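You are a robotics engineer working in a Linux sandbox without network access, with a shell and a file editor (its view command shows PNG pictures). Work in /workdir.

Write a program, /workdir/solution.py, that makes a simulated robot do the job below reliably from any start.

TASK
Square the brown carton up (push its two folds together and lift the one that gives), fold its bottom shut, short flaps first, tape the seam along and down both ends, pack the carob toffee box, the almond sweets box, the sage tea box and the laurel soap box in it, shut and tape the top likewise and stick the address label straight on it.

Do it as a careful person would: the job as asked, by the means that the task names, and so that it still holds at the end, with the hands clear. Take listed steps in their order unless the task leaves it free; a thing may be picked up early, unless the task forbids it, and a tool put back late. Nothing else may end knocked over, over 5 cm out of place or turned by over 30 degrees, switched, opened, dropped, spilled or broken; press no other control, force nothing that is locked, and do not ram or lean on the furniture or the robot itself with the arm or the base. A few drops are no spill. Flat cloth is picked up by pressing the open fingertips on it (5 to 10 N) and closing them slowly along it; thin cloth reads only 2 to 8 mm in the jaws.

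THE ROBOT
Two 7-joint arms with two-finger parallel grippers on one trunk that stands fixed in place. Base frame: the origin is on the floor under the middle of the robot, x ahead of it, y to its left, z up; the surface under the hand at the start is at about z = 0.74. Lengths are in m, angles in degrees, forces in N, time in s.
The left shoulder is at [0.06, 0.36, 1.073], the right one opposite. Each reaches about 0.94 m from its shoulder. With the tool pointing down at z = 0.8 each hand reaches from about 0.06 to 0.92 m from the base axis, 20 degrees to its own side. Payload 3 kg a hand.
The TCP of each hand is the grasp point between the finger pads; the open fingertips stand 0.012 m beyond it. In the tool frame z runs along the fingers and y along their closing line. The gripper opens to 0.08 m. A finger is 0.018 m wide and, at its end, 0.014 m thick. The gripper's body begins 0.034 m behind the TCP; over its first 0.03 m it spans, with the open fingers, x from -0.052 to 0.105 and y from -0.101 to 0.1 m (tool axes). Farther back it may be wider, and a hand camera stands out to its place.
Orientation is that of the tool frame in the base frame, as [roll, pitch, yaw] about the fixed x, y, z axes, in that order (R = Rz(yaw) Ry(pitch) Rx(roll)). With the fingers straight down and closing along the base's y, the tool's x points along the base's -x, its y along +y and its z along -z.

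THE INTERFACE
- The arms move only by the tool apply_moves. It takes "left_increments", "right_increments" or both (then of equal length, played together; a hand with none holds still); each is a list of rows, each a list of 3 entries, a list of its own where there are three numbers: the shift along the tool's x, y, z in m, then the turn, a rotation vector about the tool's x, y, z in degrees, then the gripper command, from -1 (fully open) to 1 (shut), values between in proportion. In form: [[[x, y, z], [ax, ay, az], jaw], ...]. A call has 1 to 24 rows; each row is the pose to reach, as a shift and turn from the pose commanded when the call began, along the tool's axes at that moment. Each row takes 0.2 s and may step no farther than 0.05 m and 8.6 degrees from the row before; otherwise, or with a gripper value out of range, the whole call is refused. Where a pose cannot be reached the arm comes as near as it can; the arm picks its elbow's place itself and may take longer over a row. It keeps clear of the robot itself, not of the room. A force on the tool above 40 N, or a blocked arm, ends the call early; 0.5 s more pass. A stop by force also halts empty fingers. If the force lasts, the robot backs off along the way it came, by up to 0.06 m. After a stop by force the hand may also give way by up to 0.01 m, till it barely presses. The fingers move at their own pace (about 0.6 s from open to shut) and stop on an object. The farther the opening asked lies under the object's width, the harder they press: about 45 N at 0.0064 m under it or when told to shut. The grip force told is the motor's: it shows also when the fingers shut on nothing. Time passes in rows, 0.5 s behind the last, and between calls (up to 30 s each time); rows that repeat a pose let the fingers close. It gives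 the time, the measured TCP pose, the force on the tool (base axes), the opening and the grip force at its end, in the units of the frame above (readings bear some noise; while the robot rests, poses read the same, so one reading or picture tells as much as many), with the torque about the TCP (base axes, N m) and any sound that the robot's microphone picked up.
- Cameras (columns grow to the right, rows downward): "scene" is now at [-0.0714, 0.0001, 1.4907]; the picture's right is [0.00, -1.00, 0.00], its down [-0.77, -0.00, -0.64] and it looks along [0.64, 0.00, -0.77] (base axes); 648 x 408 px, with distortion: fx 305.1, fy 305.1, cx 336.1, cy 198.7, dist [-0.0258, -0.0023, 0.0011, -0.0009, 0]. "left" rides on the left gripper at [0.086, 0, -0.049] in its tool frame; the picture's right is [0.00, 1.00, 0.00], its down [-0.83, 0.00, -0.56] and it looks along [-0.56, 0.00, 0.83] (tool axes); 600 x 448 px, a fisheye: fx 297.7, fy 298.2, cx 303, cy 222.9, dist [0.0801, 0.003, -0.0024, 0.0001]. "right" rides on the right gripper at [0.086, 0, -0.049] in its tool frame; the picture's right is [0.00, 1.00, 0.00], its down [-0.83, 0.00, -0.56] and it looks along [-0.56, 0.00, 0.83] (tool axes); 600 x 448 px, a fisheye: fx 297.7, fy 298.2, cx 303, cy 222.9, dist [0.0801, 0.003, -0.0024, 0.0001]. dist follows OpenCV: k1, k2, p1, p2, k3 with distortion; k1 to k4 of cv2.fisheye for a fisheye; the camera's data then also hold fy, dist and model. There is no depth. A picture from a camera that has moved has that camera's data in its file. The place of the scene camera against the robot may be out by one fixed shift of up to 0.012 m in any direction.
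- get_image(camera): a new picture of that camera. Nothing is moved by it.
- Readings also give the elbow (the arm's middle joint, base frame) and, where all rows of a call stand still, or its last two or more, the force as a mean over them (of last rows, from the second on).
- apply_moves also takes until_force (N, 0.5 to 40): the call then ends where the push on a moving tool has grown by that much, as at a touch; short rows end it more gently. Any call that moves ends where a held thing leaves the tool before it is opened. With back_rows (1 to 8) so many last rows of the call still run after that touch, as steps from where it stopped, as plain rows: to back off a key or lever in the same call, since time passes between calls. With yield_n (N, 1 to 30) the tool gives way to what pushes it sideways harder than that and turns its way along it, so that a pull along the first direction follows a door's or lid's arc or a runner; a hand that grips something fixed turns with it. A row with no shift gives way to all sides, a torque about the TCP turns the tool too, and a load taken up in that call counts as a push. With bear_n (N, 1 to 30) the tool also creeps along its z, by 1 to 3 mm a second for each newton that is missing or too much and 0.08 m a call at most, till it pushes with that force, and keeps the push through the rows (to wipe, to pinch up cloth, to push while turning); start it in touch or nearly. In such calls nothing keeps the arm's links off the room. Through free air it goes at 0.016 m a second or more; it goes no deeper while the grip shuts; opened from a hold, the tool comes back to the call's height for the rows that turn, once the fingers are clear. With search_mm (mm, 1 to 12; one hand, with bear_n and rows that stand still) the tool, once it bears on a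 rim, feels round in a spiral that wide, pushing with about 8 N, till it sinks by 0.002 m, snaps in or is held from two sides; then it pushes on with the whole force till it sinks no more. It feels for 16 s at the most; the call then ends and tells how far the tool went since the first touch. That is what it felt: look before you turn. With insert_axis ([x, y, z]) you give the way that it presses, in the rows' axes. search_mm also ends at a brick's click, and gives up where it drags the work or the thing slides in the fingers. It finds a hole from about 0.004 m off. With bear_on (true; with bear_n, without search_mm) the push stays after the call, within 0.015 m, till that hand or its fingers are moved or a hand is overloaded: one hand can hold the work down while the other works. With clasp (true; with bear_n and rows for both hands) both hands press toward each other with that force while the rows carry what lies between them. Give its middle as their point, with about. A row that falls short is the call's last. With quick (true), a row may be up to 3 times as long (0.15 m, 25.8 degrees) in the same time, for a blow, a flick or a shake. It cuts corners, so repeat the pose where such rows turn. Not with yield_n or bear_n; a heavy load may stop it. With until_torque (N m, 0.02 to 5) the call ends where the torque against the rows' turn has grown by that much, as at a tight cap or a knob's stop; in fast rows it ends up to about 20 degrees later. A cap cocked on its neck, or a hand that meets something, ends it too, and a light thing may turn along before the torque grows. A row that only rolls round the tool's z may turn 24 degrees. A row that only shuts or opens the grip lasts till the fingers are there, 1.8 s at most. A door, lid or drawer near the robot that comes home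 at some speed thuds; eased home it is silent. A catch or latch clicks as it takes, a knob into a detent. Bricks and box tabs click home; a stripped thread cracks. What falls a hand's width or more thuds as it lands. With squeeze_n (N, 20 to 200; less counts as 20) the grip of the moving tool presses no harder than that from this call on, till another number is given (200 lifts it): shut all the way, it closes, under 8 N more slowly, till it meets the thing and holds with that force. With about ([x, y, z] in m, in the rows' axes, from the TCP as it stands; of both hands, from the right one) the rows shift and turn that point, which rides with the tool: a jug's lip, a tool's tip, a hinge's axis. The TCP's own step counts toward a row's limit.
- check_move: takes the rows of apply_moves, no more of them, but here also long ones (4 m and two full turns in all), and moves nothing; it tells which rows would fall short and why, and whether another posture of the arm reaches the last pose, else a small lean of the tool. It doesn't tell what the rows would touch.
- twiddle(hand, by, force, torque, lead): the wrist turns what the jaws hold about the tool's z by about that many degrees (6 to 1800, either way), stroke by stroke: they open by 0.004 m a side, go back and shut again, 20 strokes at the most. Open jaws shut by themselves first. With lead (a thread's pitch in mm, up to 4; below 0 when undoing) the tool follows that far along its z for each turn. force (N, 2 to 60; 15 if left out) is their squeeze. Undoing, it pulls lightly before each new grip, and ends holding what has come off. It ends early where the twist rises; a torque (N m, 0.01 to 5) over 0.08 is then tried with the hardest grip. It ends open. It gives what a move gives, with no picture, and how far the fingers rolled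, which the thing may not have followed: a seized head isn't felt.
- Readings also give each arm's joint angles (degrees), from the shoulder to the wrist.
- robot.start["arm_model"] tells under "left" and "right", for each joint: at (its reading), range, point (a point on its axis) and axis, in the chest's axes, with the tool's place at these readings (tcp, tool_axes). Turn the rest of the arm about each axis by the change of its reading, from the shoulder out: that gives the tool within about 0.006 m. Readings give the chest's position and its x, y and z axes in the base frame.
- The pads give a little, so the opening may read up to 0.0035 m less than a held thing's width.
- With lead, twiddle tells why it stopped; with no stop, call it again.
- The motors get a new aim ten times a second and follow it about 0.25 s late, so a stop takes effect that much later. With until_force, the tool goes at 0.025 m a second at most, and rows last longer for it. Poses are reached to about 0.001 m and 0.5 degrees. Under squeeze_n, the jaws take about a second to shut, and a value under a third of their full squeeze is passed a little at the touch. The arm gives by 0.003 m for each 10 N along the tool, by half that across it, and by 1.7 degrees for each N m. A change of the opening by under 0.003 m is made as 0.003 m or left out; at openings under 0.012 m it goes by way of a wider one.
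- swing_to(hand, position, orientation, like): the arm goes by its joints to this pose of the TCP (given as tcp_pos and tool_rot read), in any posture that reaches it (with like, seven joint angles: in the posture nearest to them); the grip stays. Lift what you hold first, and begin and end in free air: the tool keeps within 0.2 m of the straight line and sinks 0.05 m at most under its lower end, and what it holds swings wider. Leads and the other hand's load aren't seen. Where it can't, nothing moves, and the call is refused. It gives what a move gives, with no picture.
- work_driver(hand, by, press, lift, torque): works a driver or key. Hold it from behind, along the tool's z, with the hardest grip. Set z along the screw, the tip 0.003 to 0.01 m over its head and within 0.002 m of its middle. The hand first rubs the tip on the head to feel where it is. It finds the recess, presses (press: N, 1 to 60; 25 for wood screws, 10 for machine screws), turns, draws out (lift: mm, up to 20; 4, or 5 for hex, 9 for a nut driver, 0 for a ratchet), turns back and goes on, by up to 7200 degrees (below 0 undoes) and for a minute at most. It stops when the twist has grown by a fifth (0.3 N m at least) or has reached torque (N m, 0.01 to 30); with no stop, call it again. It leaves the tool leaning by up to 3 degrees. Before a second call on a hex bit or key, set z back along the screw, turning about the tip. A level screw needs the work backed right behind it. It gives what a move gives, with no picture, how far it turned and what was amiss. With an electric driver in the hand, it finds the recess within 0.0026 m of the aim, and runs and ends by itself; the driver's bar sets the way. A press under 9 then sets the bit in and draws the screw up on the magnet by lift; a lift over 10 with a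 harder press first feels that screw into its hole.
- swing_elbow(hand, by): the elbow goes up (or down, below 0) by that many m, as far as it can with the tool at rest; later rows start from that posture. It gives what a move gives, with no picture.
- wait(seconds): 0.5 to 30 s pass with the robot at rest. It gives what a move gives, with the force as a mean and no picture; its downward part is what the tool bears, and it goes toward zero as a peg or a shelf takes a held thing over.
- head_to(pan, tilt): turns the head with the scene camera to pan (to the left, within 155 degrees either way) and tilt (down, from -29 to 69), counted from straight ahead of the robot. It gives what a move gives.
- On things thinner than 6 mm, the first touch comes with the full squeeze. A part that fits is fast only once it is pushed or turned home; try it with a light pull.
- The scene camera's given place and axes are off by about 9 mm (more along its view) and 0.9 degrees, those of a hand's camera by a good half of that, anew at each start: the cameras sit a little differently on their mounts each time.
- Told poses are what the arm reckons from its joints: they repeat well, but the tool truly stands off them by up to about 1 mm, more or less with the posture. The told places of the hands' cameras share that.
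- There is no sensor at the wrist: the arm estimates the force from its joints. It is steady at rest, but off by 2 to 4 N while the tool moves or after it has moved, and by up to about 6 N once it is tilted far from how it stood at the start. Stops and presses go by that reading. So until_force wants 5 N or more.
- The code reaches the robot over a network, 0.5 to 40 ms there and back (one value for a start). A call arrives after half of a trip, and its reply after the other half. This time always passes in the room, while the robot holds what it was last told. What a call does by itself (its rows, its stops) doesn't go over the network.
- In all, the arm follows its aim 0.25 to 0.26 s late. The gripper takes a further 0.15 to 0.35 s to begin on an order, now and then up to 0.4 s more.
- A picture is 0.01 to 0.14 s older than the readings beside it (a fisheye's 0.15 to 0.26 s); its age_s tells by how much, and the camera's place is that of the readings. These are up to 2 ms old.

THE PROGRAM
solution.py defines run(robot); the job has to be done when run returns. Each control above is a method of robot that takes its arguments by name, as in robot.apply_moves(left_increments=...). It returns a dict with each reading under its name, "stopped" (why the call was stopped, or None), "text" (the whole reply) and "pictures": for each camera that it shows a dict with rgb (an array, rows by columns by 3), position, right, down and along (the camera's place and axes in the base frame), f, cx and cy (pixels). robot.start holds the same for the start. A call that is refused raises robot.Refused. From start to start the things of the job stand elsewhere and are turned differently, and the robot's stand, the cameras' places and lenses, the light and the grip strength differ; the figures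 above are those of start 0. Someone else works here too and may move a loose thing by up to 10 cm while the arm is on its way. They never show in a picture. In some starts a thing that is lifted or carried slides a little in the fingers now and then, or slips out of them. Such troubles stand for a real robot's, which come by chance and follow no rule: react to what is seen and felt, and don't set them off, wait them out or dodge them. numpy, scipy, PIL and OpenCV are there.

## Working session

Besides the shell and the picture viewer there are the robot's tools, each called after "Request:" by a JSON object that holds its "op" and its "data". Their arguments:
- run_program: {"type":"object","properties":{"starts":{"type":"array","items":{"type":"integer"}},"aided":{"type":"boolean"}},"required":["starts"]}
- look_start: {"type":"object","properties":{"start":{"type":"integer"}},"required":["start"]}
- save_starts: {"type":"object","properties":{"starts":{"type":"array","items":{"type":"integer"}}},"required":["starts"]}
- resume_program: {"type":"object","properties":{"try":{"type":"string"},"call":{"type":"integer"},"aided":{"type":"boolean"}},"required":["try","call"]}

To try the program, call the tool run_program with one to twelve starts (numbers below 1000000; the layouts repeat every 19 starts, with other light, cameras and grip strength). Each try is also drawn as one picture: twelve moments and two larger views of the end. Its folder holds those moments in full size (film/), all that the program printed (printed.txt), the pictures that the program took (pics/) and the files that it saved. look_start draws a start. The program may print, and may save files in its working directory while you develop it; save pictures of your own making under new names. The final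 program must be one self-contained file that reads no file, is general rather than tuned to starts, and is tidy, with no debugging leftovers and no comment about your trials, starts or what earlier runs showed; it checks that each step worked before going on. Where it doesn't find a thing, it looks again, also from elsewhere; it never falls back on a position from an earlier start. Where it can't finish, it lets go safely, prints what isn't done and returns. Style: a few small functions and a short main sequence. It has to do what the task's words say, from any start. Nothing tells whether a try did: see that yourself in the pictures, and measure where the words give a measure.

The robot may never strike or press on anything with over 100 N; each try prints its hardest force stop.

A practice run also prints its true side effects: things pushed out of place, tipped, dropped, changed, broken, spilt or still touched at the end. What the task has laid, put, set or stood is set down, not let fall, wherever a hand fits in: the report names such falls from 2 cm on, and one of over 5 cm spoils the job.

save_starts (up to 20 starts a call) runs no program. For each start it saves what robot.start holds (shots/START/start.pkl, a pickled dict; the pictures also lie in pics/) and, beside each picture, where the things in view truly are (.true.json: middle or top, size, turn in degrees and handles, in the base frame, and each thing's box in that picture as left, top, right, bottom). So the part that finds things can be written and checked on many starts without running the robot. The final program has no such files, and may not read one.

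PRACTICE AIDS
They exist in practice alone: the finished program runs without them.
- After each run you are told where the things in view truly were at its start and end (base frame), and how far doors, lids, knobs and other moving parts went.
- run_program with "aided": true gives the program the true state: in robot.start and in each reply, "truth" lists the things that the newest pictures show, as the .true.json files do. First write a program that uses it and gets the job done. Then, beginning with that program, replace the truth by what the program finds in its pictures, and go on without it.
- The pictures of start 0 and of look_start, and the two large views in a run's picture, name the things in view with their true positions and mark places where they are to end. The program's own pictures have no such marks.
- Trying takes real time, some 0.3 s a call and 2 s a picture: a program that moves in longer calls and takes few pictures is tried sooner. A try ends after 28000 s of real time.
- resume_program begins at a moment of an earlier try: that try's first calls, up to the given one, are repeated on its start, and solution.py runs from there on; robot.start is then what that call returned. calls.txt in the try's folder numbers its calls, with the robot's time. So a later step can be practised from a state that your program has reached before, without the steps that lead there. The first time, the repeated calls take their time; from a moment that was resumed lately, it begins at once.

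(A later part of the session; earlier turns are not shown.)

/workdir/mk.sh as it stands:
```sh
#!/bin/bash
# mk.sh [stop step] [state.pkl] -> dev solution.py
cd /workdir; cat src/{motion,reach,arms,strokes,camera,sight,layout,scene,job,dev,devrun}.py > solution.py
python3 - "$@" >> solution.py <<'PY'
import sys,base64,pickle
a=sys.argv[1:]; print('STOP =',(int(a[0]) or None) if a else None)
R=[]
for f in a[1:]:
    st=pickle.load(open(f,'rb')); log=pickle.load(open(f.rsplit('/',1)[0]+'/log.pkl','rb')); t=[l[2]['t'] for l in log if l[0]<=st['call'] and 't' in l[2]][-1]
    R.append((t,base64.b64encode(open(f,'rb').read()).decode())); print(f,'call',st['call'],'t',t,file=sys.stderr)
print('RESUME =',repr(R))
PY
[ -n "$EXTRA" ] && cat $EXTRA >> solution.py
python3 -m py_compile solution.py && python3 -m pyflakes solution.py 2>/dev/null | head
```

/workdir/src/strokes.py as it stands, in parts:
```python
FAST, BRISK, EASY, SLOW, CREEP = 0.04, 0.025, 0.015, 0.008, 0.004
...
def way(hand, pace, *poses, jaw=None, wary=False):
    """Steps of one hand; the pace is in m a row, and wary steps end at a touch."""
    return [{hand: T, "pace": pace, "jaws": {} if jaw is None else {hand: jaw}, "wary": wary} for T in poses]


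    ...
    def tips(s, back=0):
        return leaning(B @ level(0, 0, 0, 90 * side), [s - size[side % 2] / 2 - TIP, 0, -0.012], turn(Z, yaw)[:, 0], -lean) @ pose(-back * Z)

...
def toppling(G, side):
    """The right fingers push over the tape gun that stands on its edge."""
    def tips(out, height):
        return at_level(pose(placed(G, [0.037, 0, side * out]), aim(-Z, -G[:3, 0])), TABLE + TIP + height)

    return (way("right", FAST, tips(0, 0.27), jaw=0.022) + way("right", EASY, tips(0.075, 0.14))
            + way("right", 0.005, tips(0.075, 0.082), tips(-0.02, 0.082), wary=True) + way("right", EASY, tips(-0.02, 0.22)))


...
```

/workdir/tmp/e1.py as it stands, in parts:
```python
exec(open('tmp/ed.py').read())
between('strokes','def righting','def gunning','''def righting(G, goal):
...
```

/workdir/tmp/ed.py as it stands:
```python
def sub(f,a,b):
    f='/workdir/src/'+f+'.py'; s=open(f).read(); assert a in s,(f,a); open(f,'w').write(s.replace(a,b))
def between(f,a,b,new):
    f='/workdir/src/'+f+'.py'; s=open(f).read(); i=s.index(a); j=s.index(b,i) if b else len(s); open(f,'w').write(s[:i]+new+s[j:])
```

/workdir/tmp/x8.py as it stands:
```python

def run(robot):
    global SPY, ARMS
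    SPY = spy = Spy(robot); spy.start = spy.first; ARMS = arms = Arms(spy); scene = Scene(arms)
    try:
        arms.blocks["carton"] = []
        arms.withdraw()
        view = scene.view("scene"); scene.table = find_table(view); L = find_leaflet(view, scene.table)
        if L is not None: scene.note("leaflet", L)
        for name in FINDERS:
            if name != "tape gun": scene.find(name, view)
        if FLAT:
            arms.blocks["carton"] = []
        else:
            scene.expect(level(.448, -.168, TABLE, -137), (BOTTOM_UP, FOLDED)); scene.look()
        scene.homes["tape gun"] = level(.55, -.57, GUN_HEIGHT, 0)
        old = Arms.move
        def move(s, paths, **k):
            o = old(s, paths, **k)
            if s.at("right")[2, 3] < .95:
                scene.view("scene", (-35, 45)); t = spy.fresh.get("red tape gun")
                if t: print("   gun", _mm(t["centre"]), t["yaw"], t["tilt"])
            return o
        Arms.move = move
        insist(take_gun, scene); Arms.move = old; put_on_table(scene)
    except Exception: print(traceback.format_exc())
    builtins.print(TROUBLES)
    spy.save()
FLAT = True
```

Request:
{"op": "resume_program", "data": {"try": "104_start89", "call": 64, "aided": true}}

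```text
start 89: the program ran to its end; ended at 218 s after 104 calls; force stops 0; side effects: none; picture: runs/105_start89/film.png
truly, at the start (base frame, m): brown carton middle [0.445, -0.181, 0.742], turned -68.0 degrees; carob toffee box middle [0.333, 0.019, 0.756], turned -92.0 degrees; brown carton inside top [0.408, -0.196, 0.818], turned -68.0 degrees; almond sweets box middle [0.386, 0.112, 0.758], turned -11.0 degrees; sage tea box middle [0.476, 0.089, 0.76], turned -80.0 degrees; laurel soap box middle [0.479, 0.218, 0.755], turned 46.0 degrees; address label middle [0.599, 0.181, 0.815], turned -89.0 degrees; label feeder middle [0.625, 0.182, 0.777], turned -89.0 degrees; brown carton back wall middle [0.501, -0.32, 0.751], turned to 178.0 degrees (shut 90.0, open 0.0); brown carton back bottom flap middle [0.424, -0.351, 0.751], turned to 0.0 degrees (shut 90.0, open 0.0); brown carton back top flap middle [0.579, -0.288, 0.751], turned to 0.0 degrees (shut 90.0, open 0.0); brown carton left wall middle [0.436, -0.158, 0.748], turned to 2.0 degrees (shut 90.0, open 0.0); brown carton front bottom flap middle [0.367, -0.212, 0.742], turned to 0.0 degrees (shut 90.0, open 0.0); brown carton left bottom flap middle [0.361, -0.188, 0.748], turned to 0.0 degrees (shut 90.0, open 0.0); brown carton front top flap middle [0.523, -0.149, 0.742], turned to 0.0 degrees (shut 90.0, open 0.0); brown carton left top flap middle [0.51, -0.128, 0.748], turned to 0.0 degrees (shut 90.0, open 0.0)
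truly, at the end (base frame, m): brown carton middle [0.436, -0.165, 0.742], turned -67.0 degrees; carob toffee box middle [0.333, 0.019, 0.756], turned -92.0 degrees; brown carton inside top [0.4, -0.181, 0.818], turned -67.0 degrees; almond sweets box middle [0.386, 0.112, 0.758], turned -11.0 degrees; sage tea box middle [0.476, 0.089, 0.76], turned -80.0 degrees; laurel soap box middle [0.479, 0.218, 0.755], turned 46.0 degrees; address label middle [0.599, 0.181, 0.815], turned -89.0 degrees; red tape gun middle [0.554, -0.574, 0.769], turned 1.0 degrees; brown carton right bottom flap middle [0.432, -0.358, 0.744], turned to 0.0 degrees (shut 90.0, open 0.0); brown carton right wall middle [0.505, -0.326, 0.744], turned to 2.0 degrees (shut 90.0, open 0.0); brown carton back bottom flap middle [0.418, -0.336, 0.751], turned to 0.4 degrees (shut 90.0, open 0.0); brown carton back wall middle [0.495, -0.303, 0.751], turned to 178.0 degrees (shut 90.0, open 0.0); brown carton right top flap middle [0.579, -0.294, 0.744], turned to -0.1 degrees (shut 90.0, open 0.0); brown carton back top flap middle [0.572, -0.27, 0.751], turned to 0.5 degrees (shut 90.0, open 0.0)
truly, parts that move: brown carton back wall turns from 90 (shut) to 0 (open) degrees: 178 at the start, 178 to 178 on the way, 178 at the end; brown carton back bottom flap turns from 90 (shut) to 0 (open) degrees: 0 at the start, 0 to 0.4 on the way, 0.4 at the end; brown carton back top flap turns from 90 (shut) to 0 (open) degrees: 0 at the start, 0 to 0.6 on the way, 0.5 at the end; brown carton left wall turns from 90 (shut) to 0 (open) degrees: 2 at the start, 2 to 2 on the way, 2 at the end; brown carton front bottom flap turns from 90 (shut) to 0 (open) degrees: 0 at the start, 0 to 0.2 on the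 way, 0.2 at the end; brown carton left bottom flap turns from 90 (shut) to 0 (open) degrees: 0 at the start, 0 to 0.2 on the way, 0.2 at the end; brown carton front top flap turns from 90 (shut) to 0 (open) degrees: 0 at the start, 0 to 0.1 on the way, -0 at the end; brown carton left top flap turns from 90 (shut) to 0 (open) degrees: 0 at the start, 0 to 0.5 on the way, 0.4 at the end
['a move was stopped (stopped in row 5 (right hand): the force']
```

```bash
cd /workdir && grep -v "pic \|wait\|head_" runs/105_start89/log.txt | sed 's/ bb[0-9-].*lw[0-9.]*//; s/ bb[0-9-].*//' | cut -c1-220
```

```text
#2 87s apply L[0.480 0.510 1.160] F[0.9 0.6 1.3] w80 
#3 89s apply R[0.480 -0.510 1.177] F[-0.4 1.0 0.8] w80 
  WITHDRAW [] []
  note leafle (0.772,-0.260,16) 
  note label (0.595,0.170,1) err[-4 -11] -0.0
  note carob  (0.328,0.006,89) err[-5 -13] 0.9
  note almond (0.382,0.099,169) err[-4 -13] 0.1
  note sage t (0.472,0.076,98) err[-4 -13] -1.5
  note laurel (0.475,0.206,49) err[-4 -12] 2.6
  note tape g (0.571,-0.315,14) 
#8 92s apply L[0.480 0.510 1.160] F[1.6 0.9 0.7] w80 
#9 93s apply R[0.480 -0.510 1.177] F[-0.1 0.7 0.8] w80 
  WITHDRAW [] []
#10 96s apply R[0.607 -0.306 1.022] F[-0.6 -0.1 -0.3] w22
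  ready 0 / 1 3.62 l0r0 0s
  note tape g (0.571,-0.315,14) err[-10 -17] -3.1
#14 98s apply R[0.606 -0.307 1.022] F[0.0 -0.3 -0.5] w22
#15 100s apply R[0.625 -0.380 0.892] F[0.4 2.0 0.0] w22
   gun [581 -298 791] 17.0 90
#19 108s apply R[0.612 -0.325 0.835] F[1.3 -1.9 1.6] w22
   gun [577 -286 795] 20.0 77
#21 110s apply R[0.603 -0.288 0.836] F[0.6 -2.1 4.0] w22
   gun [569 -251 796] 22.0 76
#23 113s apply R[0.601 -0.288 0.972] F[0.6 1.3 -0.5] w22
  note tape g (0.567,-0.293,16) err[-9 -16] -3.2
#29 120s apply R[0.481 -0.510 1.137] F[0.8 1.1 0.3] w22
#30 121s apply L[0.481 0.510 1.160] F[-0.8 -0.2 0.3] w80
  WITHDRAW ['3.65 r0l0'] []
#31 124s apply R[0.603 -0.282 1.023] F[0.3 -0.7 0.3] w22
  ready 0 / 1 3.62 l0r0 0s
  note tape g (0.566,-0.294,16) err[-10 -17] -3.5
#35 126s apply R[0.602 -0.284 1.021] F[-0.4 0.4 0.9] w22
#36 129s apply R[0.623 -0.357 0.891] F[-0.7 -0.1 0.0] w22
   gun [576 -277 791] 19.0 91
#40 137s apply R[0.608 -0.303 0.835] F[-0.4 -2.0 3.3] w22
   gun [572 -265 796] 20.0 75
#42 139s apply R[0.598 -0.266 0.834] F[0.4 -1.1 3.3] w22
   gun [561 -227 797] 20.0 76
#44 142s apply R[0.597 -0.265 0.971] F[1.0 0.7 -0.3] w22
  note tape g (0.555,-0.258,14) err[-11 -15] -2.2
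#50 148s apply R[0.480 -0.509 1.138] F[1.2 2.6 -1.1] w22
#51 149s apply L[0.480 0.510 1.160] F[1.1 -0.9 -0.9] w80
  WITHDRAW ['3.65 r0l0'] []
#52 152s apply R[0.591 -0.249 1.022] F[-1.1 -0.8 0.2] w22
  ready 0 / 1 3.62 l0r0 0s
  note tape g (0.556,-0.258,14) err[-10 -15] -1.8
#56 154s apply R[0.592 -0.248 1.022] F[-0.1 -0.6 -0.3] w22
#57 156s apply R[0.610 -0.322 0.892] F[-0.6 0.7 0.8] w22
   gun [566 -243 792] 16.0 92
#61 164s apply R[0.596 -0.264 0.837] F[-0.1 -3.4 5.5] w22
   gun [560 -227 798] 19.0 70
#63 166s apply R[0.593 -0.249 0.841] F[0.1 1.1 -0.5] w22 stopped in row 5 (right hand): the force on the tool changed by as much as was asked; the commanded pose now lies on the row's lin
   gun [535 -138 782] 20.0 6
  FAILED a move was stopped (stopped in row 5 (right hand): the force on the tool changed by as much as was asked; the commanded pose now lies on the row's lin run:2186 insist:1597 take_gun:1933 right_gun:1921 play:318 [
a move was stopped (stopped in row 5 (right hand): the force on the tool changed by as much as was asked; the commanded pose now lies on the row's line, as far along as the tool got)
#65 167s apply L[0.480 0.510 1.160] F[2.4 -1.0 -0.1] w80
   gun [546 -59 775] -7.0 6
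#67 171s apply R[0.593 -0.249 0.950] F[0.3 0.8 0.7] w37
#69 175s apply R[0.479 -0.510 1.138] F[-0.4 0.6 -0.5] w37
#70 176s apply L[0.480 0.510 1.160] F[-0.1 1.0 0.6] w80
  WITHDRAW ['3.65 l0r0'] []
  LET GO done
  note tape g (0.547,-0.071,-6) 
#74 181s apply R[0.581 -0.091 0.943] F[0.0 0.6 0.8] w60 bt0.5 bw178.0 fb0.2 ft-0.0 lb0.2 lt0.4 lw2.0
   gun [546 -59 775] -7.0 6
  ready 0 / 1 3.62 l0r0 0s
  note tape g (0.543,-0.066,-6) err[-3 -7] 0.9
#80 186s apply R[0.506 -0.080 0.864] F[0.4 -0.7 1.2] w60
   gun [546 -59 775] -7.0 6
#82 188s apply R[0.506 -0.079 0.823] F[0.2 0.5 1.0] w60
   gun [546 -59 775] -7.0 6
#84 190s apply R[0.507 -0.080 0.774] F[-1.1 0.4 0.6] w60
   gun [546 -59 775] -7.0 6
#86 193s apply R[0.521 -0.081 0.774] F[-2.1 -0.4 1.3] w30
   gun [551 -63 775] -5.0 6
#88 194s apply R[0.521 -0.081 0.774] F[-0.1 -2.0 1.9] w22
   gun [552 -67 778] -6.0 4
  grip [25 28 35] true [-29 17 -1] ry10
#91 196s apply R[0.521 -0.081 0.813] F[-0.2 0.1 -5.4] w22
   gun [552 -67 816] -6.0 4
#93 198s apply R[0.521 -0.082 0.970] F[1.2 0.3 -4.6] w22 bt0.5 bw178.0 fb0.2 ft-0.0 lb0.2 lt0.4 lw2.0
  grip [24 28 35] true [-29 18 0] ry10
#95 204s apply R[0.525 -0.438 0.970] F[-0.4 1.1 -4.9] w22
#96 207s apply R[0.527 -0.588 0.969] F[-1.5 0.8 -3.2] w22
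  ready 0 / 1 3.63 r0l0 0s
#98 210s apply R[0.526 -0.587 0.812] F[0.2 -0.8 -3.5] w22
#99 213s apply R[0.526 -0.588 0.774] F[1.3 -0.3 -0.5] w22
#100 214s apply R[0.527 -0.587 0.772] F[0.2 0.0 1.3] w50
#101 216s apply R[0.526 -0.587 0.821] F[0.5 -0.1 -0.1] w50
#102 217s apply R[0.526 -0.587 0.900] F[-0.2 -0.9 -0.8] w50
  note tape g (0.545,-0.583,1) err[-9 -9] 0.4
```

View /workdir/runs/105_start89/film.png

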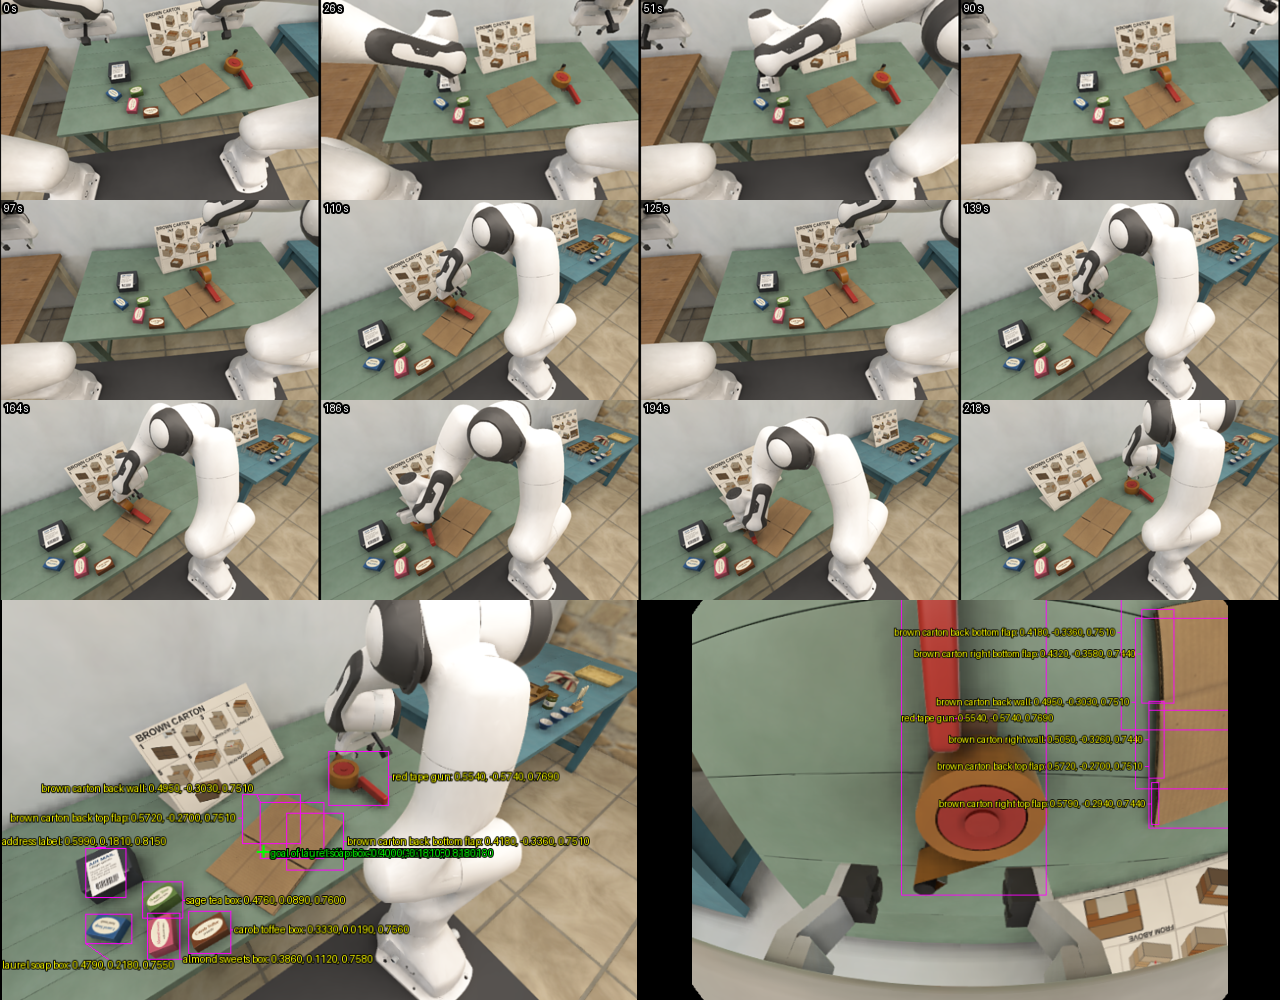

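```bash
cd /workdir && export OMP_NUM_THREADS=1; cat > tmp/e.py <<'E'
exec(open('tmp/ed.py').read())
sub('strokes','''            + way("right", 0.005, tips(0.075, 0.082), tips(-0.02, 0.082), wary=True) + way("right", EASY, tips(-0.02, 0.22)))''',
'''            + way("right", 0.005, tips(0.075, 0.084), tips(0.045, 0.084), tips(0, 0.105), tips(-0.035, 0.11), wary=True)
            + way("right", EASY, tips(-0.035, 0.25)))''')
E
python3 tmp/e.py; EXTRA=tmp/x8.py ./mk.sh 0; sed -n 1,105p src/motion.py
```

```text
import time
from functools import cache, partial, reduce
from itertools import chain, groupby, product

import cv2
import numpy as np
from scipy.spatial.transform import Rotation

HANDS = ("left", "right")
SIDE = {"left": -1, "right": 1}
X, Y, Z = np.eye(3)
TABLE = 0.74
TIP, FINGER = 0.012, 0.009
LONG, WIDE, HIGH, FLAP, CARD = 0.102, 0.077, 0.091, 0.075, 0.004


class Failed(Exception):
    """A step of the job did not work."""


class GivenUp(Exception):
    """A step of the job did not work however often it was tried."""


def check(worked, trouble):
    if not worked:
        raise Failed(trouble)


def other_hand(hand):
    return HANDS[hand == "left"]


def unit(v):
    v = np.asarray(v, float)
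    return v / np.linalg.norm(v)


def turn(axis, degrees):
    return Rotation.from_rotvec(unit(axis) * np.radians(degrees)).as_matrix()


def pose(position, rotation=None):
    T = np.eye(4)
    T[:3, 3] = position
    if rotation is not None:
        T[:3, :3] = rotation
    return T


def level(x, y, z, yaw):
    return pose([x, y, z], turn(Z, yaw))


def bearing(v):
    return np.degrees(np.arctan2(v[1], v[0]))


def aim(fingers, camera):
    """Tool rotation with the fingers along one direction and the camera toward another."""
    z = unit(fingers)
    x = unit(np.asarray(camera, float) - z * np.dot(camera, z))
    return np.column_stack([x, np.cross(z, x), z])


def shifted(T, shift):
    return pose(T[:3, 3] + shift, T[:3, :3])


def at_level(T, z):
    return shifted(T, (z - T[2, 3]) * Z)


def turned(T, point, axis, degrees):
    R = turn(axis, degrees)
    return pose(point + R @ (T[:3, 3] - point), R @ T[:3, :3])


def tool_at(point, R, offset=(0, 0, TIP)):
    """Pose that brings a point of the tool (the fingertips, if not given) to a place."""
    return pose(np.asarray(point, float) - R @ np.asarray(offset, float), R)


def gap(A, B):
    """Distance in m and angle in degrees between two poses."""
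    angle = Rotation.from_matrix(A[:3, :3].T @ B[:3, :3]).magnitude()
    return np.linalg.norm(A[:3, 3] - B[:3, 3]), np.degrees(angle)


def close(A, B, distance, angle):
    return all(np.less(gap(A, B), (distance, angle)))


def blend(A, B, share):
    spin = Rotation.from_matrix(A[:3, :3].T @ B[:3, :3]).as_rotvec()
    return pose(A[:3, 3] + share * (B[:3, 3] - A[:3, 3]),
                A[:3, :3] @ Rotation.from_rotvec(spin * share).as_matrix())


def leg(A, B, count):
    return [blend(A, B, (k + 1) / count) for k in range(count)]


def placed(T, points):
    return np.asarray(points, float) @ T[:3, :3].T + T[:3, 3]
```

Request:
{"op": "resume_program", "data": {"try": "104_start89", "call": 64, "aided": true}}

```text
start 89: the program ran to its end; ended at 149 s after 55 calls; force stops 0; side effects: none; picture: runs/106_start89/film.png
truly, at the start (base frame, m): brown carton middle [0.445, -0.181, 0.742], turned -68.0 degrees; carob toffee box middle [0.333, 0.019, 0.756], turned -92.0 degrees; brown carton inside top [0.408, -0.196, 0.818], turned -68.0 degrees; almond sweets box middle [0.386, 0.112, 0.758], turned -11.0 degrees; sage tea box middle [0.476, 0.089, 0.76], turned -80.0 degrees; laurel soap box middle [0.479, 0.218, 0.755], turned 46.0 degrees; address label middle [0.599, 0.181, 0.815], turned -89.0 degrees; label feeder middle [0.625, 0.182, 0.777], turned -89.0 degrees; brown carton back wall middle [0.501, -0.32, 0.751], turned to 178.0 degrees (shut 90.0, open 0.0); brown carton back bottom flap middle [0.424, -0.351, 0.751], turned to 0.0 degrees (shut 90.0, open 0.0); brown carton back top flap middle [0.579, -0.288, 0.751], turned to 0.0 degrees (shut 90.0, open 0.0); brown carton left wall middle [0.436, -0.158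, 0.748], turned to 2.0 degrees (shut 90.0, open 0.0); brown carton front bottom flap middle [0.367, -0.212, 0.742], turned to 0.0 degrees (shut 90.0, open 0.0); brown carton left bottom flap middle [0.361, -0.188, 0.748], turned to 0.0 degrees (shut 90.0, open 0.0); brown carton front top flap middle [0.523, -0.149, 0.742], turned to 0.0 degrees (shut 90.0, open 0.0); brown carton left top flap middle [0.51, -0.128, 0.748], turned to 0.0 degrees (shut 90.0, open 0.0)
truly, at the end (base frame, m): brown carton middle [0.436, -0.165, 0.742], turned -67.0 degrees; carob toffee box middle [0.333, 0.019, 0.756], turned -92.0 degrees; brown carton inside top [0.4, -0.181, 0.818], turned -67.0 degrees; almond sweets box middle [0.386, 0.112, 0.758], turned -11.0 degrees; sage tea box middle [0.476, 0.089, 0.76], turned -80.0 degrees; laurel soap box middle [0.479, 0.218, 0.755], turned 46.0 degrees; address label middle [0.599, 0.181, 0.815], turned -89.0 degrees; red tape gun middle [0.554, -0.571, 0.769], turned 0.0 degrees; brown carton right bottom flap middle [0.432, -0.358, 0.744], turned to -0.0 degrees (shut 90.0, open 0.0); brown carton right wall middle [0.506, -0.326, 0.744], turned to 2.0 degrees (shut 90.0, open 0.0); brown carton back bottom flap middle [0.419, -0.336, 0.751], turned to 0.4 degrees (shut 90.0, open 0.0); brown carton back wall middle [0.495, -0.303, 0.751], turned to 178.0 degrees (shut 90.0, open 0.0); brown carton right top flap middle [0.579, -0.294, 0.744], turned to -0.1 degrees (shut 90.0, open 0.0); brown carton back top flap middle [0.572, -0.27, 0.751], turned to 0.5 degrees (shut 90.0, open 0.0)
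truly, parts that move: brown carton back wall turns from 90 (shut) to 0 (open) degrees: 178 at the start, 178 to 178 on the way, 178 at the end; brown carton back bottom flap turns from 90 (shut) to 0 (open) degrees: 0 at the start, 0 to 0.4 on the way, 0.4 at the end; brown carton back top flap turns from 90 (shut) to 0 (open) degrees: 0 at the start, 0 to 0.6 on the way, 0.5 at the end; brown carton left wall turns from 90 (shut) to 0 (open) degrees: 2 at the start, 2 to 2 on the way, 2 at the end; brown carton front bottom flap turns from 90 (shut) to 0 (open) degrees: 0 at the start, 0 to 0.1 on the way, 0.1 at the end; brown carton left bottom flap turns from 90 (shut) to 0 (open) degrees: 0 at the start, 0 to 0.3 on the way, 0.3 at the end; brown carton front top flap turns from 90 (shut) to 0 (open) degrees: 0 at the start, 0 to 0.2 on the way, 0.2 at the end; brown carton left top flap turns from 90 (shut) to 0 (open) degrees: 0 at the start, 0 to 0.2 on the way, 0.2 at the end
[]
```

```bash
cd /workdir && grep -v "pic \|wait\|head_" runs/106_start89/log.txt | sed 's/ bb[0-9-].*lw[0-9.]*//; s/ bb[0-9-].*//' | cut -c1-160 | sed -n 14,34p; sed -n 112,122p runs/104_start90/calls.txt
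```

```text
#10 96s apply R[0.608 -0.305 1.022] F[-0.5 0.0 -0.2] w22
  ready 0 / 1 3.62 l0r0 0s
  note tape g (0.571,-0.315,14) err[-10 -17] -3.2
#14 98s apply R[0.607 -0.307 1.022] F[-0.2 0.7 -0.1] w22
#15 100s apply R[0.625 -0.381 0.892] F[0.4 2.2 -0.2] w22
   gun [581 -298 791] 17.0 90
#19 108s apply R[0.611 -0.325 0.848] F[0.9 -0.8 -0.3] w22
   gun [579 -288 795] 19.0 80
#21 110s apply R[0.607 -0.308 0.857] F[0.6 0.0 -0.1] w22
   gun [575 -281 797] 20.0 70
#23 112s apply R[0.598 -0.273 0.862] F[-1.0 0.4 0.0] w22
   gun [558 -218 781] 24.0 1
#25 114s apply R[0.598 -0.273 1.002] F[-0.4 0.6 -1.9] w22
  note tape g (0.559,-0.224,24) err[1 -6] -0.3
#28 117s apply R[0.598 -0.226 0.943] F[-0.6 0.3 0.2] w60
   gun [558 -218 781] 24.0 1
  ready 0 / 1 3.62 l0r0 0s
  note tape g (0.562,-0.225,25) err[4 -7] 0.5
#32 120s apply R[0.537 -0.256 0.863] F[-0.1 -0.1 0.3] w60
   gun [558 -218 781] 24.0 1
#34 121s apply R[0.537 -0.255 0.823] F[0.3 -0.3 0.3] w60
112 145.2 s apply_moves
113 147.9 s apply_moves
114 147.9 s get_image
115 150.7 s apply_moves
116 151.7 s wait
117 152.9 s apply_moves
118 153.9 s wait
119 155.3 s head_to
120 156.3 s wait
121 156.3 s get_image
122 157.4 s apply_moves
```

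Request:
{"op": "resume_program", "data": {"try": "104_start90", "call": 118, "aided": true}}

```text
start 90: the program ran to its end; ended at 304 s after 51 calls; force stops 0; side effects: none; picture: runs/107_start90/film.png
truly, at the start (base frame, m): brown carton middle [0.35, -0.18, 0.742], turned -91.0 degrees; carob toffee box middle [0.302, -0.003, 0.756], turned 175.0 degrees; brown carton inside top [0.31, -0.179, 0.818], turned -91.0 degrees; almond sweets box middle [0.3, 0.11, 0.758], turned 141.0 degrees; sage tea box middle [0.419, -0.008, 0.76], turned -133.0 degrees; laurel soap box middle [0.436, 0.149, 0.755], turned -95.0 degrees; address label middle [0.547, 0.09, 0.815], turned -108.0 degrees; label feeder middle [0.571, 0.083, 0.777], turned -108.0 degrees; brown carton back top flap middle [0.432, -0.33, 0.751], turned to 0.0 degrees (shut 90.0, open 0.0); leaflet middle [0.674, -0.242, 0.873], turned -102.0 degrees; brown carton back wall middle [0.349, -0.33, 0.751], turned to 178.0 degrees (shut 90.0, open 0.0); brown carton front top flap middle [0.434, -0.18, 0.742], turned to 0.0 degrees (shut 90.0, open 0.0); brown carton left top flap middle [0.43, -0.155, 0.748], turned to 0.0 degrees (shut 90.0, open 0.0); brown carton back bottom flap middle [0.265, -0.329, 0.751], turned to 0.0 degrees (shut 90.0, open 0.0); brown carton left wall middle [0.35, -0.155, 0.748], turned to 2.0 degrees (shut 90.0, open 0.0); red tape gun middle [0.472, -0.646, 0.769], turned 10.0 degrees
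truly, at the end (base frame, m): brown carton middle [0.351, -0.179, 0.742], turned -91.0 degrees; carob toffee box middle [0.302, -0.003, 0.756], turned 175.0 degrees; brown carton inside top [0.311, -0.179, 0.818], turned -91.0 degrees; almond sweets box middle [0.3, 0.11, 0.758], turned 141.0 degrees; sage tea box middle [0.419, -0.008, 0.76], turned -133.0 degrees; laurel soap box middle [0.436, 0.149, 0.755], turned -95.0 degrees; address label middle [0.547, 0.09, 0.815], turned -108.0 degrees; red tape gun middle [0.566, -0.496, 0.767], turned -48.0 degrees; brown carton back top flap middle [0.431, -0.331, 0.751], turned to 0.0 degrees (shut 90.0, open 0.0); brown carton back wall middle [0.347, -0.329, 0.751], turned to 178.0 degrees (shut 90.0, open 0.0)
truly, parts that move: brown carton back top flap turns from 90 (shut) to 0 (open) degrees: 0 at the start, 0 to 0 on the way, 0 at the end; brown carton back wall turns from 90 (shut) to 0 (open) degrees: 178 at the start, 178 to 178 on the way, 178 at the end; brown carton front top flap turns from 90 (shut) to 0 (open) degrees: 0 at the start, 0 to 0 on the way, 0 at the end; brown carton left top flap turns from 90 (shut) to 0 (open) degrees: 0 at the start, 0 to 0 on the way, 0 at the end; brown carton back bottom flap turns from 90 (shut) to 0 (open) degrees: 0 at the start, 0 to 0 on the way, 0 at the end; brown carton left wall turns from 90 (shut) to 0 (open) degrees: 2 at the start, 2 to 2 on the way, 2 at the end; brown carton front bottom flap turns from 90 (shut) to 0 (open) degrees: 0 at the start, 0 to 0 on the way, 0 at the end; brown carton left bottom flap turns from 90 (shut) to 0 (open) degrees: 0 at the start, 0 to 0 on the way, 0 at the end
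['there is no room to turn the tape gun over', 'there is no room to turn the tape gun over', 'there is no room to turn the tape gun over', 'there is no room to turn the tape gun over', 'there is no room to turn the tape gun over', 'there is no room to turn the tape gun over', 'there is no room to turn the tape gun over']
```

```bash
cd /workdir && grep -v "pic \|wait\|head_" runs/107_start90/log.txt | sed 's/ bb[0-9-].*lw[0-9.]*//; s/ bb[0-9-].*//' | cut -c1-260 | sed -n 1,16p; cat src/reach.py; sed -n 1,75p src/layout.py; python3 tmp/mont.py 2 1 $(ls runs/107_start90/pics/*scene.png | sed -n 2p)
```

```text
#2 156s apply L[0.480 0.510 1.160] F[-0.7 -0.7 0.6] w80 
#3 158s apply R[0.480 -0.510 1.137] F[-1.3 -3.1 -0.4] w80 bt0.0 bw178.0
  WITHDRAW [] []
  note leafle (0.597,-0.177,-13) 
  note label (0.552,0.095,-17) err[5 5] 1.0
  note carob  (0.309,0.002,175) err[7 5] 0.3
  note almond (0.307,0.113,143) err[7 3] 1.6
  note sage t (0.425,-0.003,46) err[6 5] -0.9
  note laurel (0.443,0.152,82) err[7 3] -2.7
  note tape g (0.541,-0.497,-61) err[-6 25] 3.6
#8 161s apply L[0.480 0.509 1.161] F[0.2 -0.8 0.0] w80 bt0.0 bw178.0
#9 162s apply R[0.480 -0.510 1.137] F[-0.3 -2.8 -0.5] w80 bt0.0 bw178.0
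  WITHDRAW [] []
  FAILED there is no room to turn the tape gun over take_gun:1934 right_gun:1918 choose_remedy:1399 choose_slide:1392 first_workable:1185 ['-70.42 r2l0', '-0.62 r2l0', '-0.62 r2l0', '-123.15 r2l0'] []
there is no room to turn the tape gun over
#10 180s apply L[0.480 0.509 1.160] F[0.2 -0.7 0.1] w80 bt0.0 bw178.0


def moved(balls, F):
    return np.column_stack([placed(F, balls[:, :3]), balls[:, 3]])


def clearance(balls, blocks):
    """Least distance of balls (x, y, z, radius along the last axis) from blocks (pose, half sizes)."""
    least = np.full(balls.shape[:-2], 1.0)
    for place, half in blocks:
        over = np.abs((balls[..., :3] - place[:3, 3]) @ place[:3, :3]) - half
        distance = np.sqrt(np.maximum(over, 0) ** 2 @ np.ones(3)) + np.minimum(reduce(np.maximum, np.moveaxis(over, -1, 0)), 0)
        least = np.minimum(least, (distance - balls[..., 3]).min(-1, initial=1))
    return least


def apart(one, other):
    """Least distance between two sets of balls."""
    one, other = one.astype(np.float32), np.swapaxes(other, -1, -2).astype(np.float32)
    distance = np.sqrt(sum((one[..., :, k:k + 1] - other[..., k:k + 1, :]) ** 2 for k in range(3)))
    return (distance - one[..., :, 3:] - other[..., 3:, :]).min((-1, -2))


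HAND_BALLS = np.array([[0, y, -0.058, 0.03] for y in (-0.072, -0.025, 0.025, 0.072)]
                      + [[0, -0.072, -0.085, 0.03], [0, 0.072, -0.085, 0.03], [0, -0.07, -0.13, 0.028],
                         [-0.032, 0, -0.061, 0.025], [0.094, 0, -0.064, 0.023], [0, -0.03, -0.008, 0.02], [0, 0.03, -0.008, 0.02]])
SHUT_BALLS = np.vstack([HAND_BALLS[:-2], [0, 0, -0.002, 0.017]])
WRIST_BALLS = np.array([[0, 0, -0.24, 0.052], [0, 0, -0.185, 0.05], [0, 0, -0.13, 0.047]])
ROOM = [(pose([0.6, 0, TABLE - 0.1]), np.array([0.4, 1.0, 0.1])), (pose([-0.15, 0, 1.0]), np.array([0.1, 0.15, 0.6]))]


def carried(balls, p, R):
    """Balls given in the tool's frame, for many tool poses."""
    centres = p[:, None] + balls[:, :3] @ R.transpose(0, 2, 1)
    return np.concatenate([centres, np.broadcast_to(balls[:, 3:], (len(p), len(balls), 1))], -1)


class Linkage:
    """Kinematics of one arm, for many postures at once."""

    def __init__(self, start, hand):
        model = start["arm_model"][hand]
        chest = pose(start["chest position"], np.array(start["chest axes"]).T)
        self.zero = np.array(model["at"], float)
        self.limits = np.array(model["range"], float).T
        self.axes = np.array([unit(chest[:3, :3] @ a) for a in model["axis"]])
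        self.points = np.array(model["point"]) @ chest[:3, :3].T + chest[:3, 3]
        self.tool = chest @ pose(model["tcp"], Rotation.from_matrix(np.array(model["tool_axes"]).T).as_matrix())
        self.cross = np.array([np.cross(np.eye(3), a) for a in self.axes])
        self.side = SIDE[hand]
        self.column = (pose(self.points[1] - 0.19 * Z), np.array([0.07, 0.07, 0.15]))
        self.load = HAND_BALLS

    def forward(self, q):
        """Tool position, tool rotation, and each joint's axis and point."""
        angle = np.radians(q - self.zero)[..., None, None]
        spins = np.eye(3) + np.sin(angle) * self.cross + (1 - np.cos(angle)) * (self.cross @ self.cross)
        R, t, axes, points = np.tile(np.eye(3), (len(q), 1, 1)), np.zeros((len(q), 3)), [], []
        for i in range(7):
            axes.append(R @ self.axes[i])
            points.append(R @ self.points[i] + t)
            R = R @ spins[:, i]
            t = points[-1] - R @ self.points[i]
        return R @ self.tool[:3, 3] + t, R @ self.tool[:3, :3], np.stack(axes, 1), np.stack(points, 1)

    def toward(self, q, T, rounds):
        """Least joint motion toward a tool pose, as the arm makes it; also what is left of the way."""
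        for _ in range(rounds):
            p, R, axes, points = self.forward(q)
            miss = np.hstack([T[:3, 3] - p, Rotation.from_matrix(T[:3, :3] @ R.transpose(0, 2, 1)).as_rotvec()])
            J = np.concatenate([np.cross(axes, p[:, None] - points), axes], 2)
            step = J @ np.linalg.solve(J.transpose(0, 2, 1) @ J + 1e-4 * np.eye(6), miss[..., None])
            step = np.degrees(step[..., 0])
            q = np.clip(q + step * np.minimum(1, 15 / (np.abs(step).max(1, keepdims=True) + 1e-9)), *self.limits)
        return q, np.linalg.norm(miss * [1, 1, 1, 0.2, 0.2, 0.2], axis=1)

    def balls(self, q):
        """Balls that wrap the arm (the first 13), the hand and its load."""
        p, R, axes, points = self.forward(q.reshape(-1, 7))
        shoulder, elbow, wrist = points[:, 1], points[:, 3], points[:, 4]
        bulge = 0.065 * self.side * axes[:, 5]
        parts = [(shoulder + s * axes[:, 1], 0.07) for s in (-0.07, 0.07)] + [(shoulder + s * (elbow - shoulder), 0.08) for s in (0.33, 0.67, 1)]
        parts += [(elbow + s * (wrist - elbow), 0.065) for s in (0.25, 0.5, 1)]
        parts += [(elbow + s * (wrist - elbow) + bulge, 0.07) for s in (0.75, 1)]
        arm = np.stack([np.column_stack([c, np.full(len(p), r)]) for c, r in parts], 1)
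        return np.concatenate([arm, carried(np.vstack([WRIST_BALLS, self.load]), p, R)], 1).reshape(*q.shape[:-1], -1, 4)

    def clear(self, q, blocks):
        """Mark for the room left around postures: above 0 is safe, 1 is ample."""
        balls = self.balls(q)
        arm, hand = balls[..., :13, :], balls[..., 13:, :]
        return np.min([clearance(arm, ROOM + blocks) / 0.04, clearance(hand, blocks + [self.column]) / 0.02, apart(arm[..., :5, :], hand) / 0.03], 0)

    def follow(self, q, path, blocks):
        """Postures at a path's poses from each first posture, and a mark for each."""
        track, mark = [q], np.ones(len(q))
        for A, B in zip(path, path[1:]):
            distance, angle = gap(A, B)
            count = int(np.ceil(max(distance / 0.03, angle / 6) - 1e-3))
            for i in range(count):
                before, T = q, blend(A, B, (i + 1) / count)
                q, miss = self.toward(q, T, 3)
                late = (miss > 0.0005) & (mark > 0)
                if late.any():
                    q[late], miss[late] = self.toward(q[late], T, 4)
                room = np.minimum(q - self.limits[0], self.limits[1] - q).min(1)
                mark = np.min([mark, (room - 1) / 15, 1 - miss / 0.002, self.clear(q, blocks), 2 - np.abs(q - before).max(1) / 18], 0)
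            track.append(q)
        return np.stack(track, 1), mark

    def postures(self, T, count=150):
        """Postures of all kinds that put the tool at a pose."""
        low, high = [-100, -50, -100, 60, -160, 0, -205], [100, 70, 100, 165, 160, 130, 115]
        q, miss = self.toward(np.random.default_rng(0).uniform(low, high, (count, 7)), T, 30)
        q = q[(miss <= max(0.001, miss.min())) & ((np.abs(q[:, 2]) < 120) | (miss == miss.min()))]
        return q[np.unique(np.round(q / [20, 999, 20, 999, 60, 999, 90]), axis=0, return_index=True)[1]]

    def raised(self, T):
        """The pose above another from which a swing cannot bring the hand or its load down on anything."""
        wide = (np.linalg.norm(self.load[:, :2], axis=1) + self.load[:, 3]).max()
        out = (T[:3, 3] - 0.2 * T[:3, 2] - self.points[1]) * (X + Y)
        return shifted(T, max(0.0, 1.02 + wide - T[2, 3]) * Z + np.clip(np.linalg.norm(out), 0.33, 0.67) * unit(out) - out)

    def options(self, now, here, path, blocks, passed, anew):
        """Ways to the start of a path (straight, overhead, then swings) and tracks along it, with marks and costs."""
        first = path[0]
        up, over = self.raised(here), self.raised(first)
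        ways, marks = self.follow(now[None], [here] + leg(here, first, 14), blocks)
        costs = np.zeros(1)
        if anew:
            rise, risen = self.follow(now[None], [here] + leg(here, up, 3), blocks)
            high, mark = self.follow(rise[:, -1], [up] + leg(up, over, 8) + leg(over, first, 3), blocks)
            q = self.postures(first)
            down, lowered = self.follow(q, [first] + leg(first, over, 3), blocks)
            across = rise[0, -1] + np.linspace(0, 1, 9)[1:-1, None] * (down[:, -1:] - rise[0, -1])
            swung = np.concatenate([np.repeat(rise, len(q), 0), across, down[:, ::-1]], 1)
            ways, marks = np.vstack([ways, np.hstack([rise, high[:, 1:]]), swung]), np.r_[marks, np.minimum(np.r_[mark, lowered], risen)]
            costs = np.r_[0, 0.03, 0.12 + 0.0003 * np.abs(q - now).sum(1)]
        tracks, followed = self.follow(ways[:, -1], path, blocks)
        marks = np.min([marks, followed, self.clear(ways[:, 1:], blocks + passed).min(1)], 0)
        elbows = self.forward(tracks.reshape(-1, 7))[3][:, 3, 2].reshape(len(tracks), -1)
        return ways, tracks, marks, costs + 0.001 * np.abs(tracks[:, 0, 2]) + 3 * np.maximum(0, 1.22 - elbows.min(1))


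def blocks_of(name, T):
    """Blocks (pose and half sizes) that wrap a thing."""
    if name in BOXES:
        parts = [([0, 0, -BOXES[name][2] / 2], np.array(BOXES[name]) / 2)]
    elif name == "label":
        parts = [([0.026, 0, -0.0375], [0.06, 0.06, 0.0375]), ([0, 0, 0], [0.057, 0.038, 0.001])]
    elif name == "tape gun":
        parts = [([0.037, 0.009, 0], [0.05, 0.05, 0.029]), ([0.115, -0.035, 0], [0.04, 0.027, 0.029]), ([-0.08, -0.017, 0], [0.06, 0.012, 0.018])]
    else:
        return [(T @ pose([0.068, 0, 0.133], turn(Y, 27)), np.array([0.003, 0.21, 0.15]))]
    return [(T @ pose(middle), np.array(half)) for middle, half in parts]


def block_around(F, solids):
    corners = placed(np.linalg.inv(F), solids.reshape(-1, 3))
    return F @ pose((corners.max(0) + corners.min(0)) / 2), np.ptp(corners, axis=0) / 2


def thinned(balls):
    return balls[np.unique(np.round(balls / 0.015), axis=0, return_index=True)[1]]


def swept(steps, load=HAND_BALLS):
    """Balls that wrap the hands and wrists all along a course; the load is the right hand's."""
    balls = []
    for hand in HANDS:
        path = [step[hand] for step in steps if hand in step]
        poses = np.array([T for A, B in zip(path[:1] + path, path) for T in leg(A, B, 1 + int(gap(A, B)[0] / 0.02))]).reshape(-1, 4, 4)
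        balls.append(carried(np.vstack([WRIST_BALLS, load if hand == "right" else HAND_BALLS]), poses[:, :3, 3], poses[:, :3, :3]).reshape(-1, 4))
    return thinned(np.vstack(balls))


def crust(shapes):
    """Small balls all over the panels of some shapes of the carton."""
    solids = np.concatenate(shapes)
    shares = np.stack(np.meshgrid(np.linspace(0, 1, 9), [0.5], np.linspace(0, 1, 4)), -1).reshape(-1, 3)
    points = (solids[:, :1] + shares @ (solids[:, [4, 2, 1]] - solids[:, :1])).reshape(-1, 3)
    return thinned(np.column_stack([points, np.full(len(points), 0.004)]))


def standing_up(F, square=80):
    middle = F @ pose(0.075 * np.cos(np.radians(square)) * X)
    return [both(rolling_over, at_level(middle, 0.81), at_level(F, ON_FLAPS + 0.002), 0.104, lean) for lean in (20, 10, 35)]


def turning_over(C, W, quarter):
    """Courses for the first or second quarter of turning the carton over, which take it from one frame to another."""
    hold, lever, edge = [([0.05, 0, ON_FLAPS - 0.005], [0.152, 0, 0.117], 0.087), ([0.032, 0, ON_END + 0.04], [0.081, 0, 0.144], 0.104)][quarter]
    return [both(tipping, at_level(C, 0) @ pose(hold), W @ pose(edge * X), lever, lean) for lean in (45, 35, 55)]


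def opening_courses(F, W):
    return [opening(F), overbending(F, 24), standing_up(F)[0], both(carrying, at_level(F, BOTTOM_RIM), at_level(W, BOTTOM_RIM))]


def closing_courses(W):
    rims = [at_level(W, z) for z in (BOTTOM_RIM, TOP_RIM)]
    return [turning_over(W, W, 0)[0], turning_over(W @ pose(-0.035 * X), W, 1)[0]] + [steps for C in rims for steps in (both(splaying, C), both(short_folding, C, 0.014), long_folding(C))] + [both(creasing, rims[0])]


def taping_courses(W, lean):
    return [sum(taping(at_level(W, z), lean).values(), []) for z in (BOTTOM_RIM, TOP_RIM)]


def opening_zone():
    """The room that hands and carton take up while it is squared up and stood on end, about its lowest wall."""
    F = level(0, 0, TABLE, 0)
    shapes = [lying(0, 0, 0, a) for a in range(2, 135, 12)] + [panels(pose(0.88 * Z, turn(X, a)), 90) for a in range(0, 91, 15)]
    return np.vstack([crust(shapes + [panels(pose(ON_FLAPS * Z), 90)]), swept(sum(opening_courses(F, F)[:3], []))])


def closing_zone():
    """The room that hands and carton take up while it is shut, turned over and packed, about its middle."""
```

View /workdir/tmp/a.jpg

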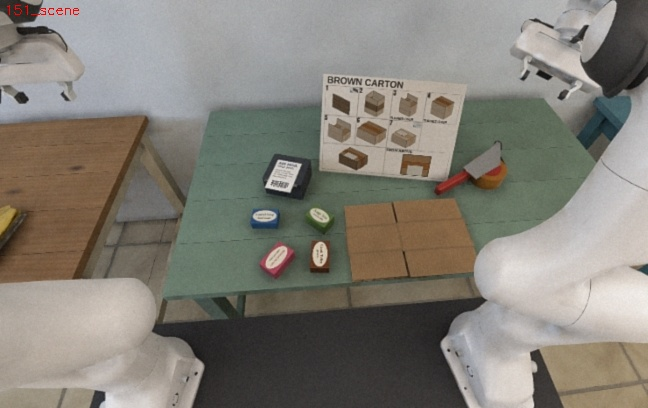

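```bash
cd /workdir && cat tmp/g10.py; sed -n 75,125p src/layout.py
```

```text
import sys
seeds=range(int(sys.argv[1]),int(sys.argv[2])+1); sys.argv=['x','b','0','0']
exec(open('/workdir/tmp/sim.py').read().replace("if __name__=='__main__':","if 0:")); P=builtins.print
def setup(seed):
    W,rng=make(seed); R=Fake(W,rng,0,0); R.scene=type('S',(),dict(step='',shape=lying,busy=False)); arms=Arms(R); arms.keep_in_touch=lambda:None; sc=R.scene=Blind(arms); sc.survey()
    f=f'/workdir/tmp/bench{seed}.pkl'
    if not os.path.exists(f): pickle.dump(choose_bench(arms,sc.table,sc.places,63)[0],open(f,'wb'))
    B=pickle.load(open(f,'rb')); sc.expect(B,(BOTTOM_UP,FOLDED)); arms.withdraw()
    for b in BOXES: arms.blocks.pop(b)
    return sc,arms,rng
def sample(sc,arms,rng,home):
    while True:
        G=shifted(home,np.r_[rng.normal(0,.11,2),0])@level(0,0,0,rng.uniform(-180,180) if rng.random()<.5 else rng.normal(0,50))
        if rect_gap(blocks_of('tape gun',G),blocks_without(arms,'tape gun'))>.005 and inside(sc.table,placed(G,.03*X))>.04 and G[1,3]<-.3: return G
if __name__=='__main__':
  for seed in seeds:
    sc,arms,rng=setup(seed); home=sc.places['tape gun']; bad=[]; bad2=[]
    for k in range(6):
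        G=sample(sc,arms,rng,home); sc.note('tape gun',G)
        if arms.plan(taking_gun(G),['tape gun','carton'],-.15)[0]<=0: bad.append(fp(G)+'%.2f'%clearance(swept(taking_gun(G)),blocks_without(arms,'tape gun')))
        elif clearance(swept(taking_gun(G)),arms.blocks['carton'])<0: bad.append(fp(G)+'carton')
        U=G@pose([0,0,0],turn(X,180)); sc.note('tape gun',U)
        try:
            r=choose_remedy(arms,sc.table,U)
            if r.func is sliding:
                N=r.keywords['goal']; sc.note('tape gun',N); bad2.append('slid'+fp(N)+('' if choose_bed(arms,sc.table,N) else 'NOBED'))
        except Failed: bad2.append('FAIL'+fp(U))
        try: E=G@pose(.015*Z,turn(X,90)); sc.note('tape gun',E); choose_remedy(arms,sc.table,E)
        except Failed: bad2.append('EDGE'+fp(U))
    P(seed,'take',*bad,'| bed',*bad2,flush=True)
    """The room that hands and carton take up while it is shut, turned over and packed, about its middle."""
    W = level(0, 0, TABLE, 0)
    shapes = [panels(pose(z * Z), 90, (a, 0, a, 0), lower) for z, lower in ((ON_FLAPS, 0), (ON_BOTTOM, 90)) for a in (-100, -50)]
    shapes += [panels(pose([s, 0, z], turn(Y, a)), 90, (90,) * 4) for s, z, a in ((0.02, 0.9, -45), (-0.035, ON_END, -90), (-0.02, 0.87, -135))]
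    return np.vstack([crust(shapes), *map(swept, closing_courses(W))])


def taping_zone(lean):
    return np.vstack([swept(steps, ARMED_BALLS) for steps in taping_courses(level(0, 0, TABLE, 0), lean)])


def flat_zone(route):
    """The room that the flat carton takes up along a route."""
    poses = route[:1] + [F for A, B in zip(route, route[1:]) for F in leg(A, B, 6)]
    rim = np.array([[x, y, 0.008, 0.004] for x in np.linspace(-0.1, 0.25, 15) for y in np.linspace(-0.12, 0.12, 11) if abs(y) > 0.11 or abs(x - 0.075) > 0.17])
    return np.array([moved(rim, F) for F in poses])


def room_for(zone, F, blocks):
    """The least distance between some blocks and a zone that is given about a frame on the table."""
    back = np.linalg.inv(at_level(F, 0))
    return float(clearance(zone, [(back @ place, half) for place, half in blocks]))


def footing(table, F, length, width):
    """How far the corners of a rectangle about a frame are inside the table's edge."""
    return min(inside(table, p) for p in placed(F, (CORNERS[::2] - 0.5) * [length, width, 0]))


def first_workable(options, worth, works, what=None):
    """The best of some options that passes a costly test; there has to be one if its purpose is named."""
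    ranked = sorted(((worth(option), k) for k, option in enumerate(options)), reverse=True)
    for value, k in ranked[:40]:
        if works(options[k]):
            return options[k]
    check(not what, f"there is no room to {what}")


def reachable(arms, courses, load=HAND_BALLS):
    """Whether the arms could follow all of some courses once the boxes are out of the way."""
    before, arms.links["right"].load = arms.links["right"].load, load
    able = all(arms.plan(steps, ("carton", *BOXES), 0.1)[0] > 0 for steps in courses)
    arms.links["right"].load = before
    return able


def label_grips(arms, C, spare):
    """The grips with which the left hand can bring the label to the carton and still have some reach to spare."""
    farther = spare * unit((C[:3, 3] - arms.links["left"].points[1]) * (X + Y))
    return [grip for grip in LABEL_GRIPS if any(reachable(arms, [sticking(shifted(F, farther), grip), sticking(F, grip)]) for F in label_spots(C))]
```

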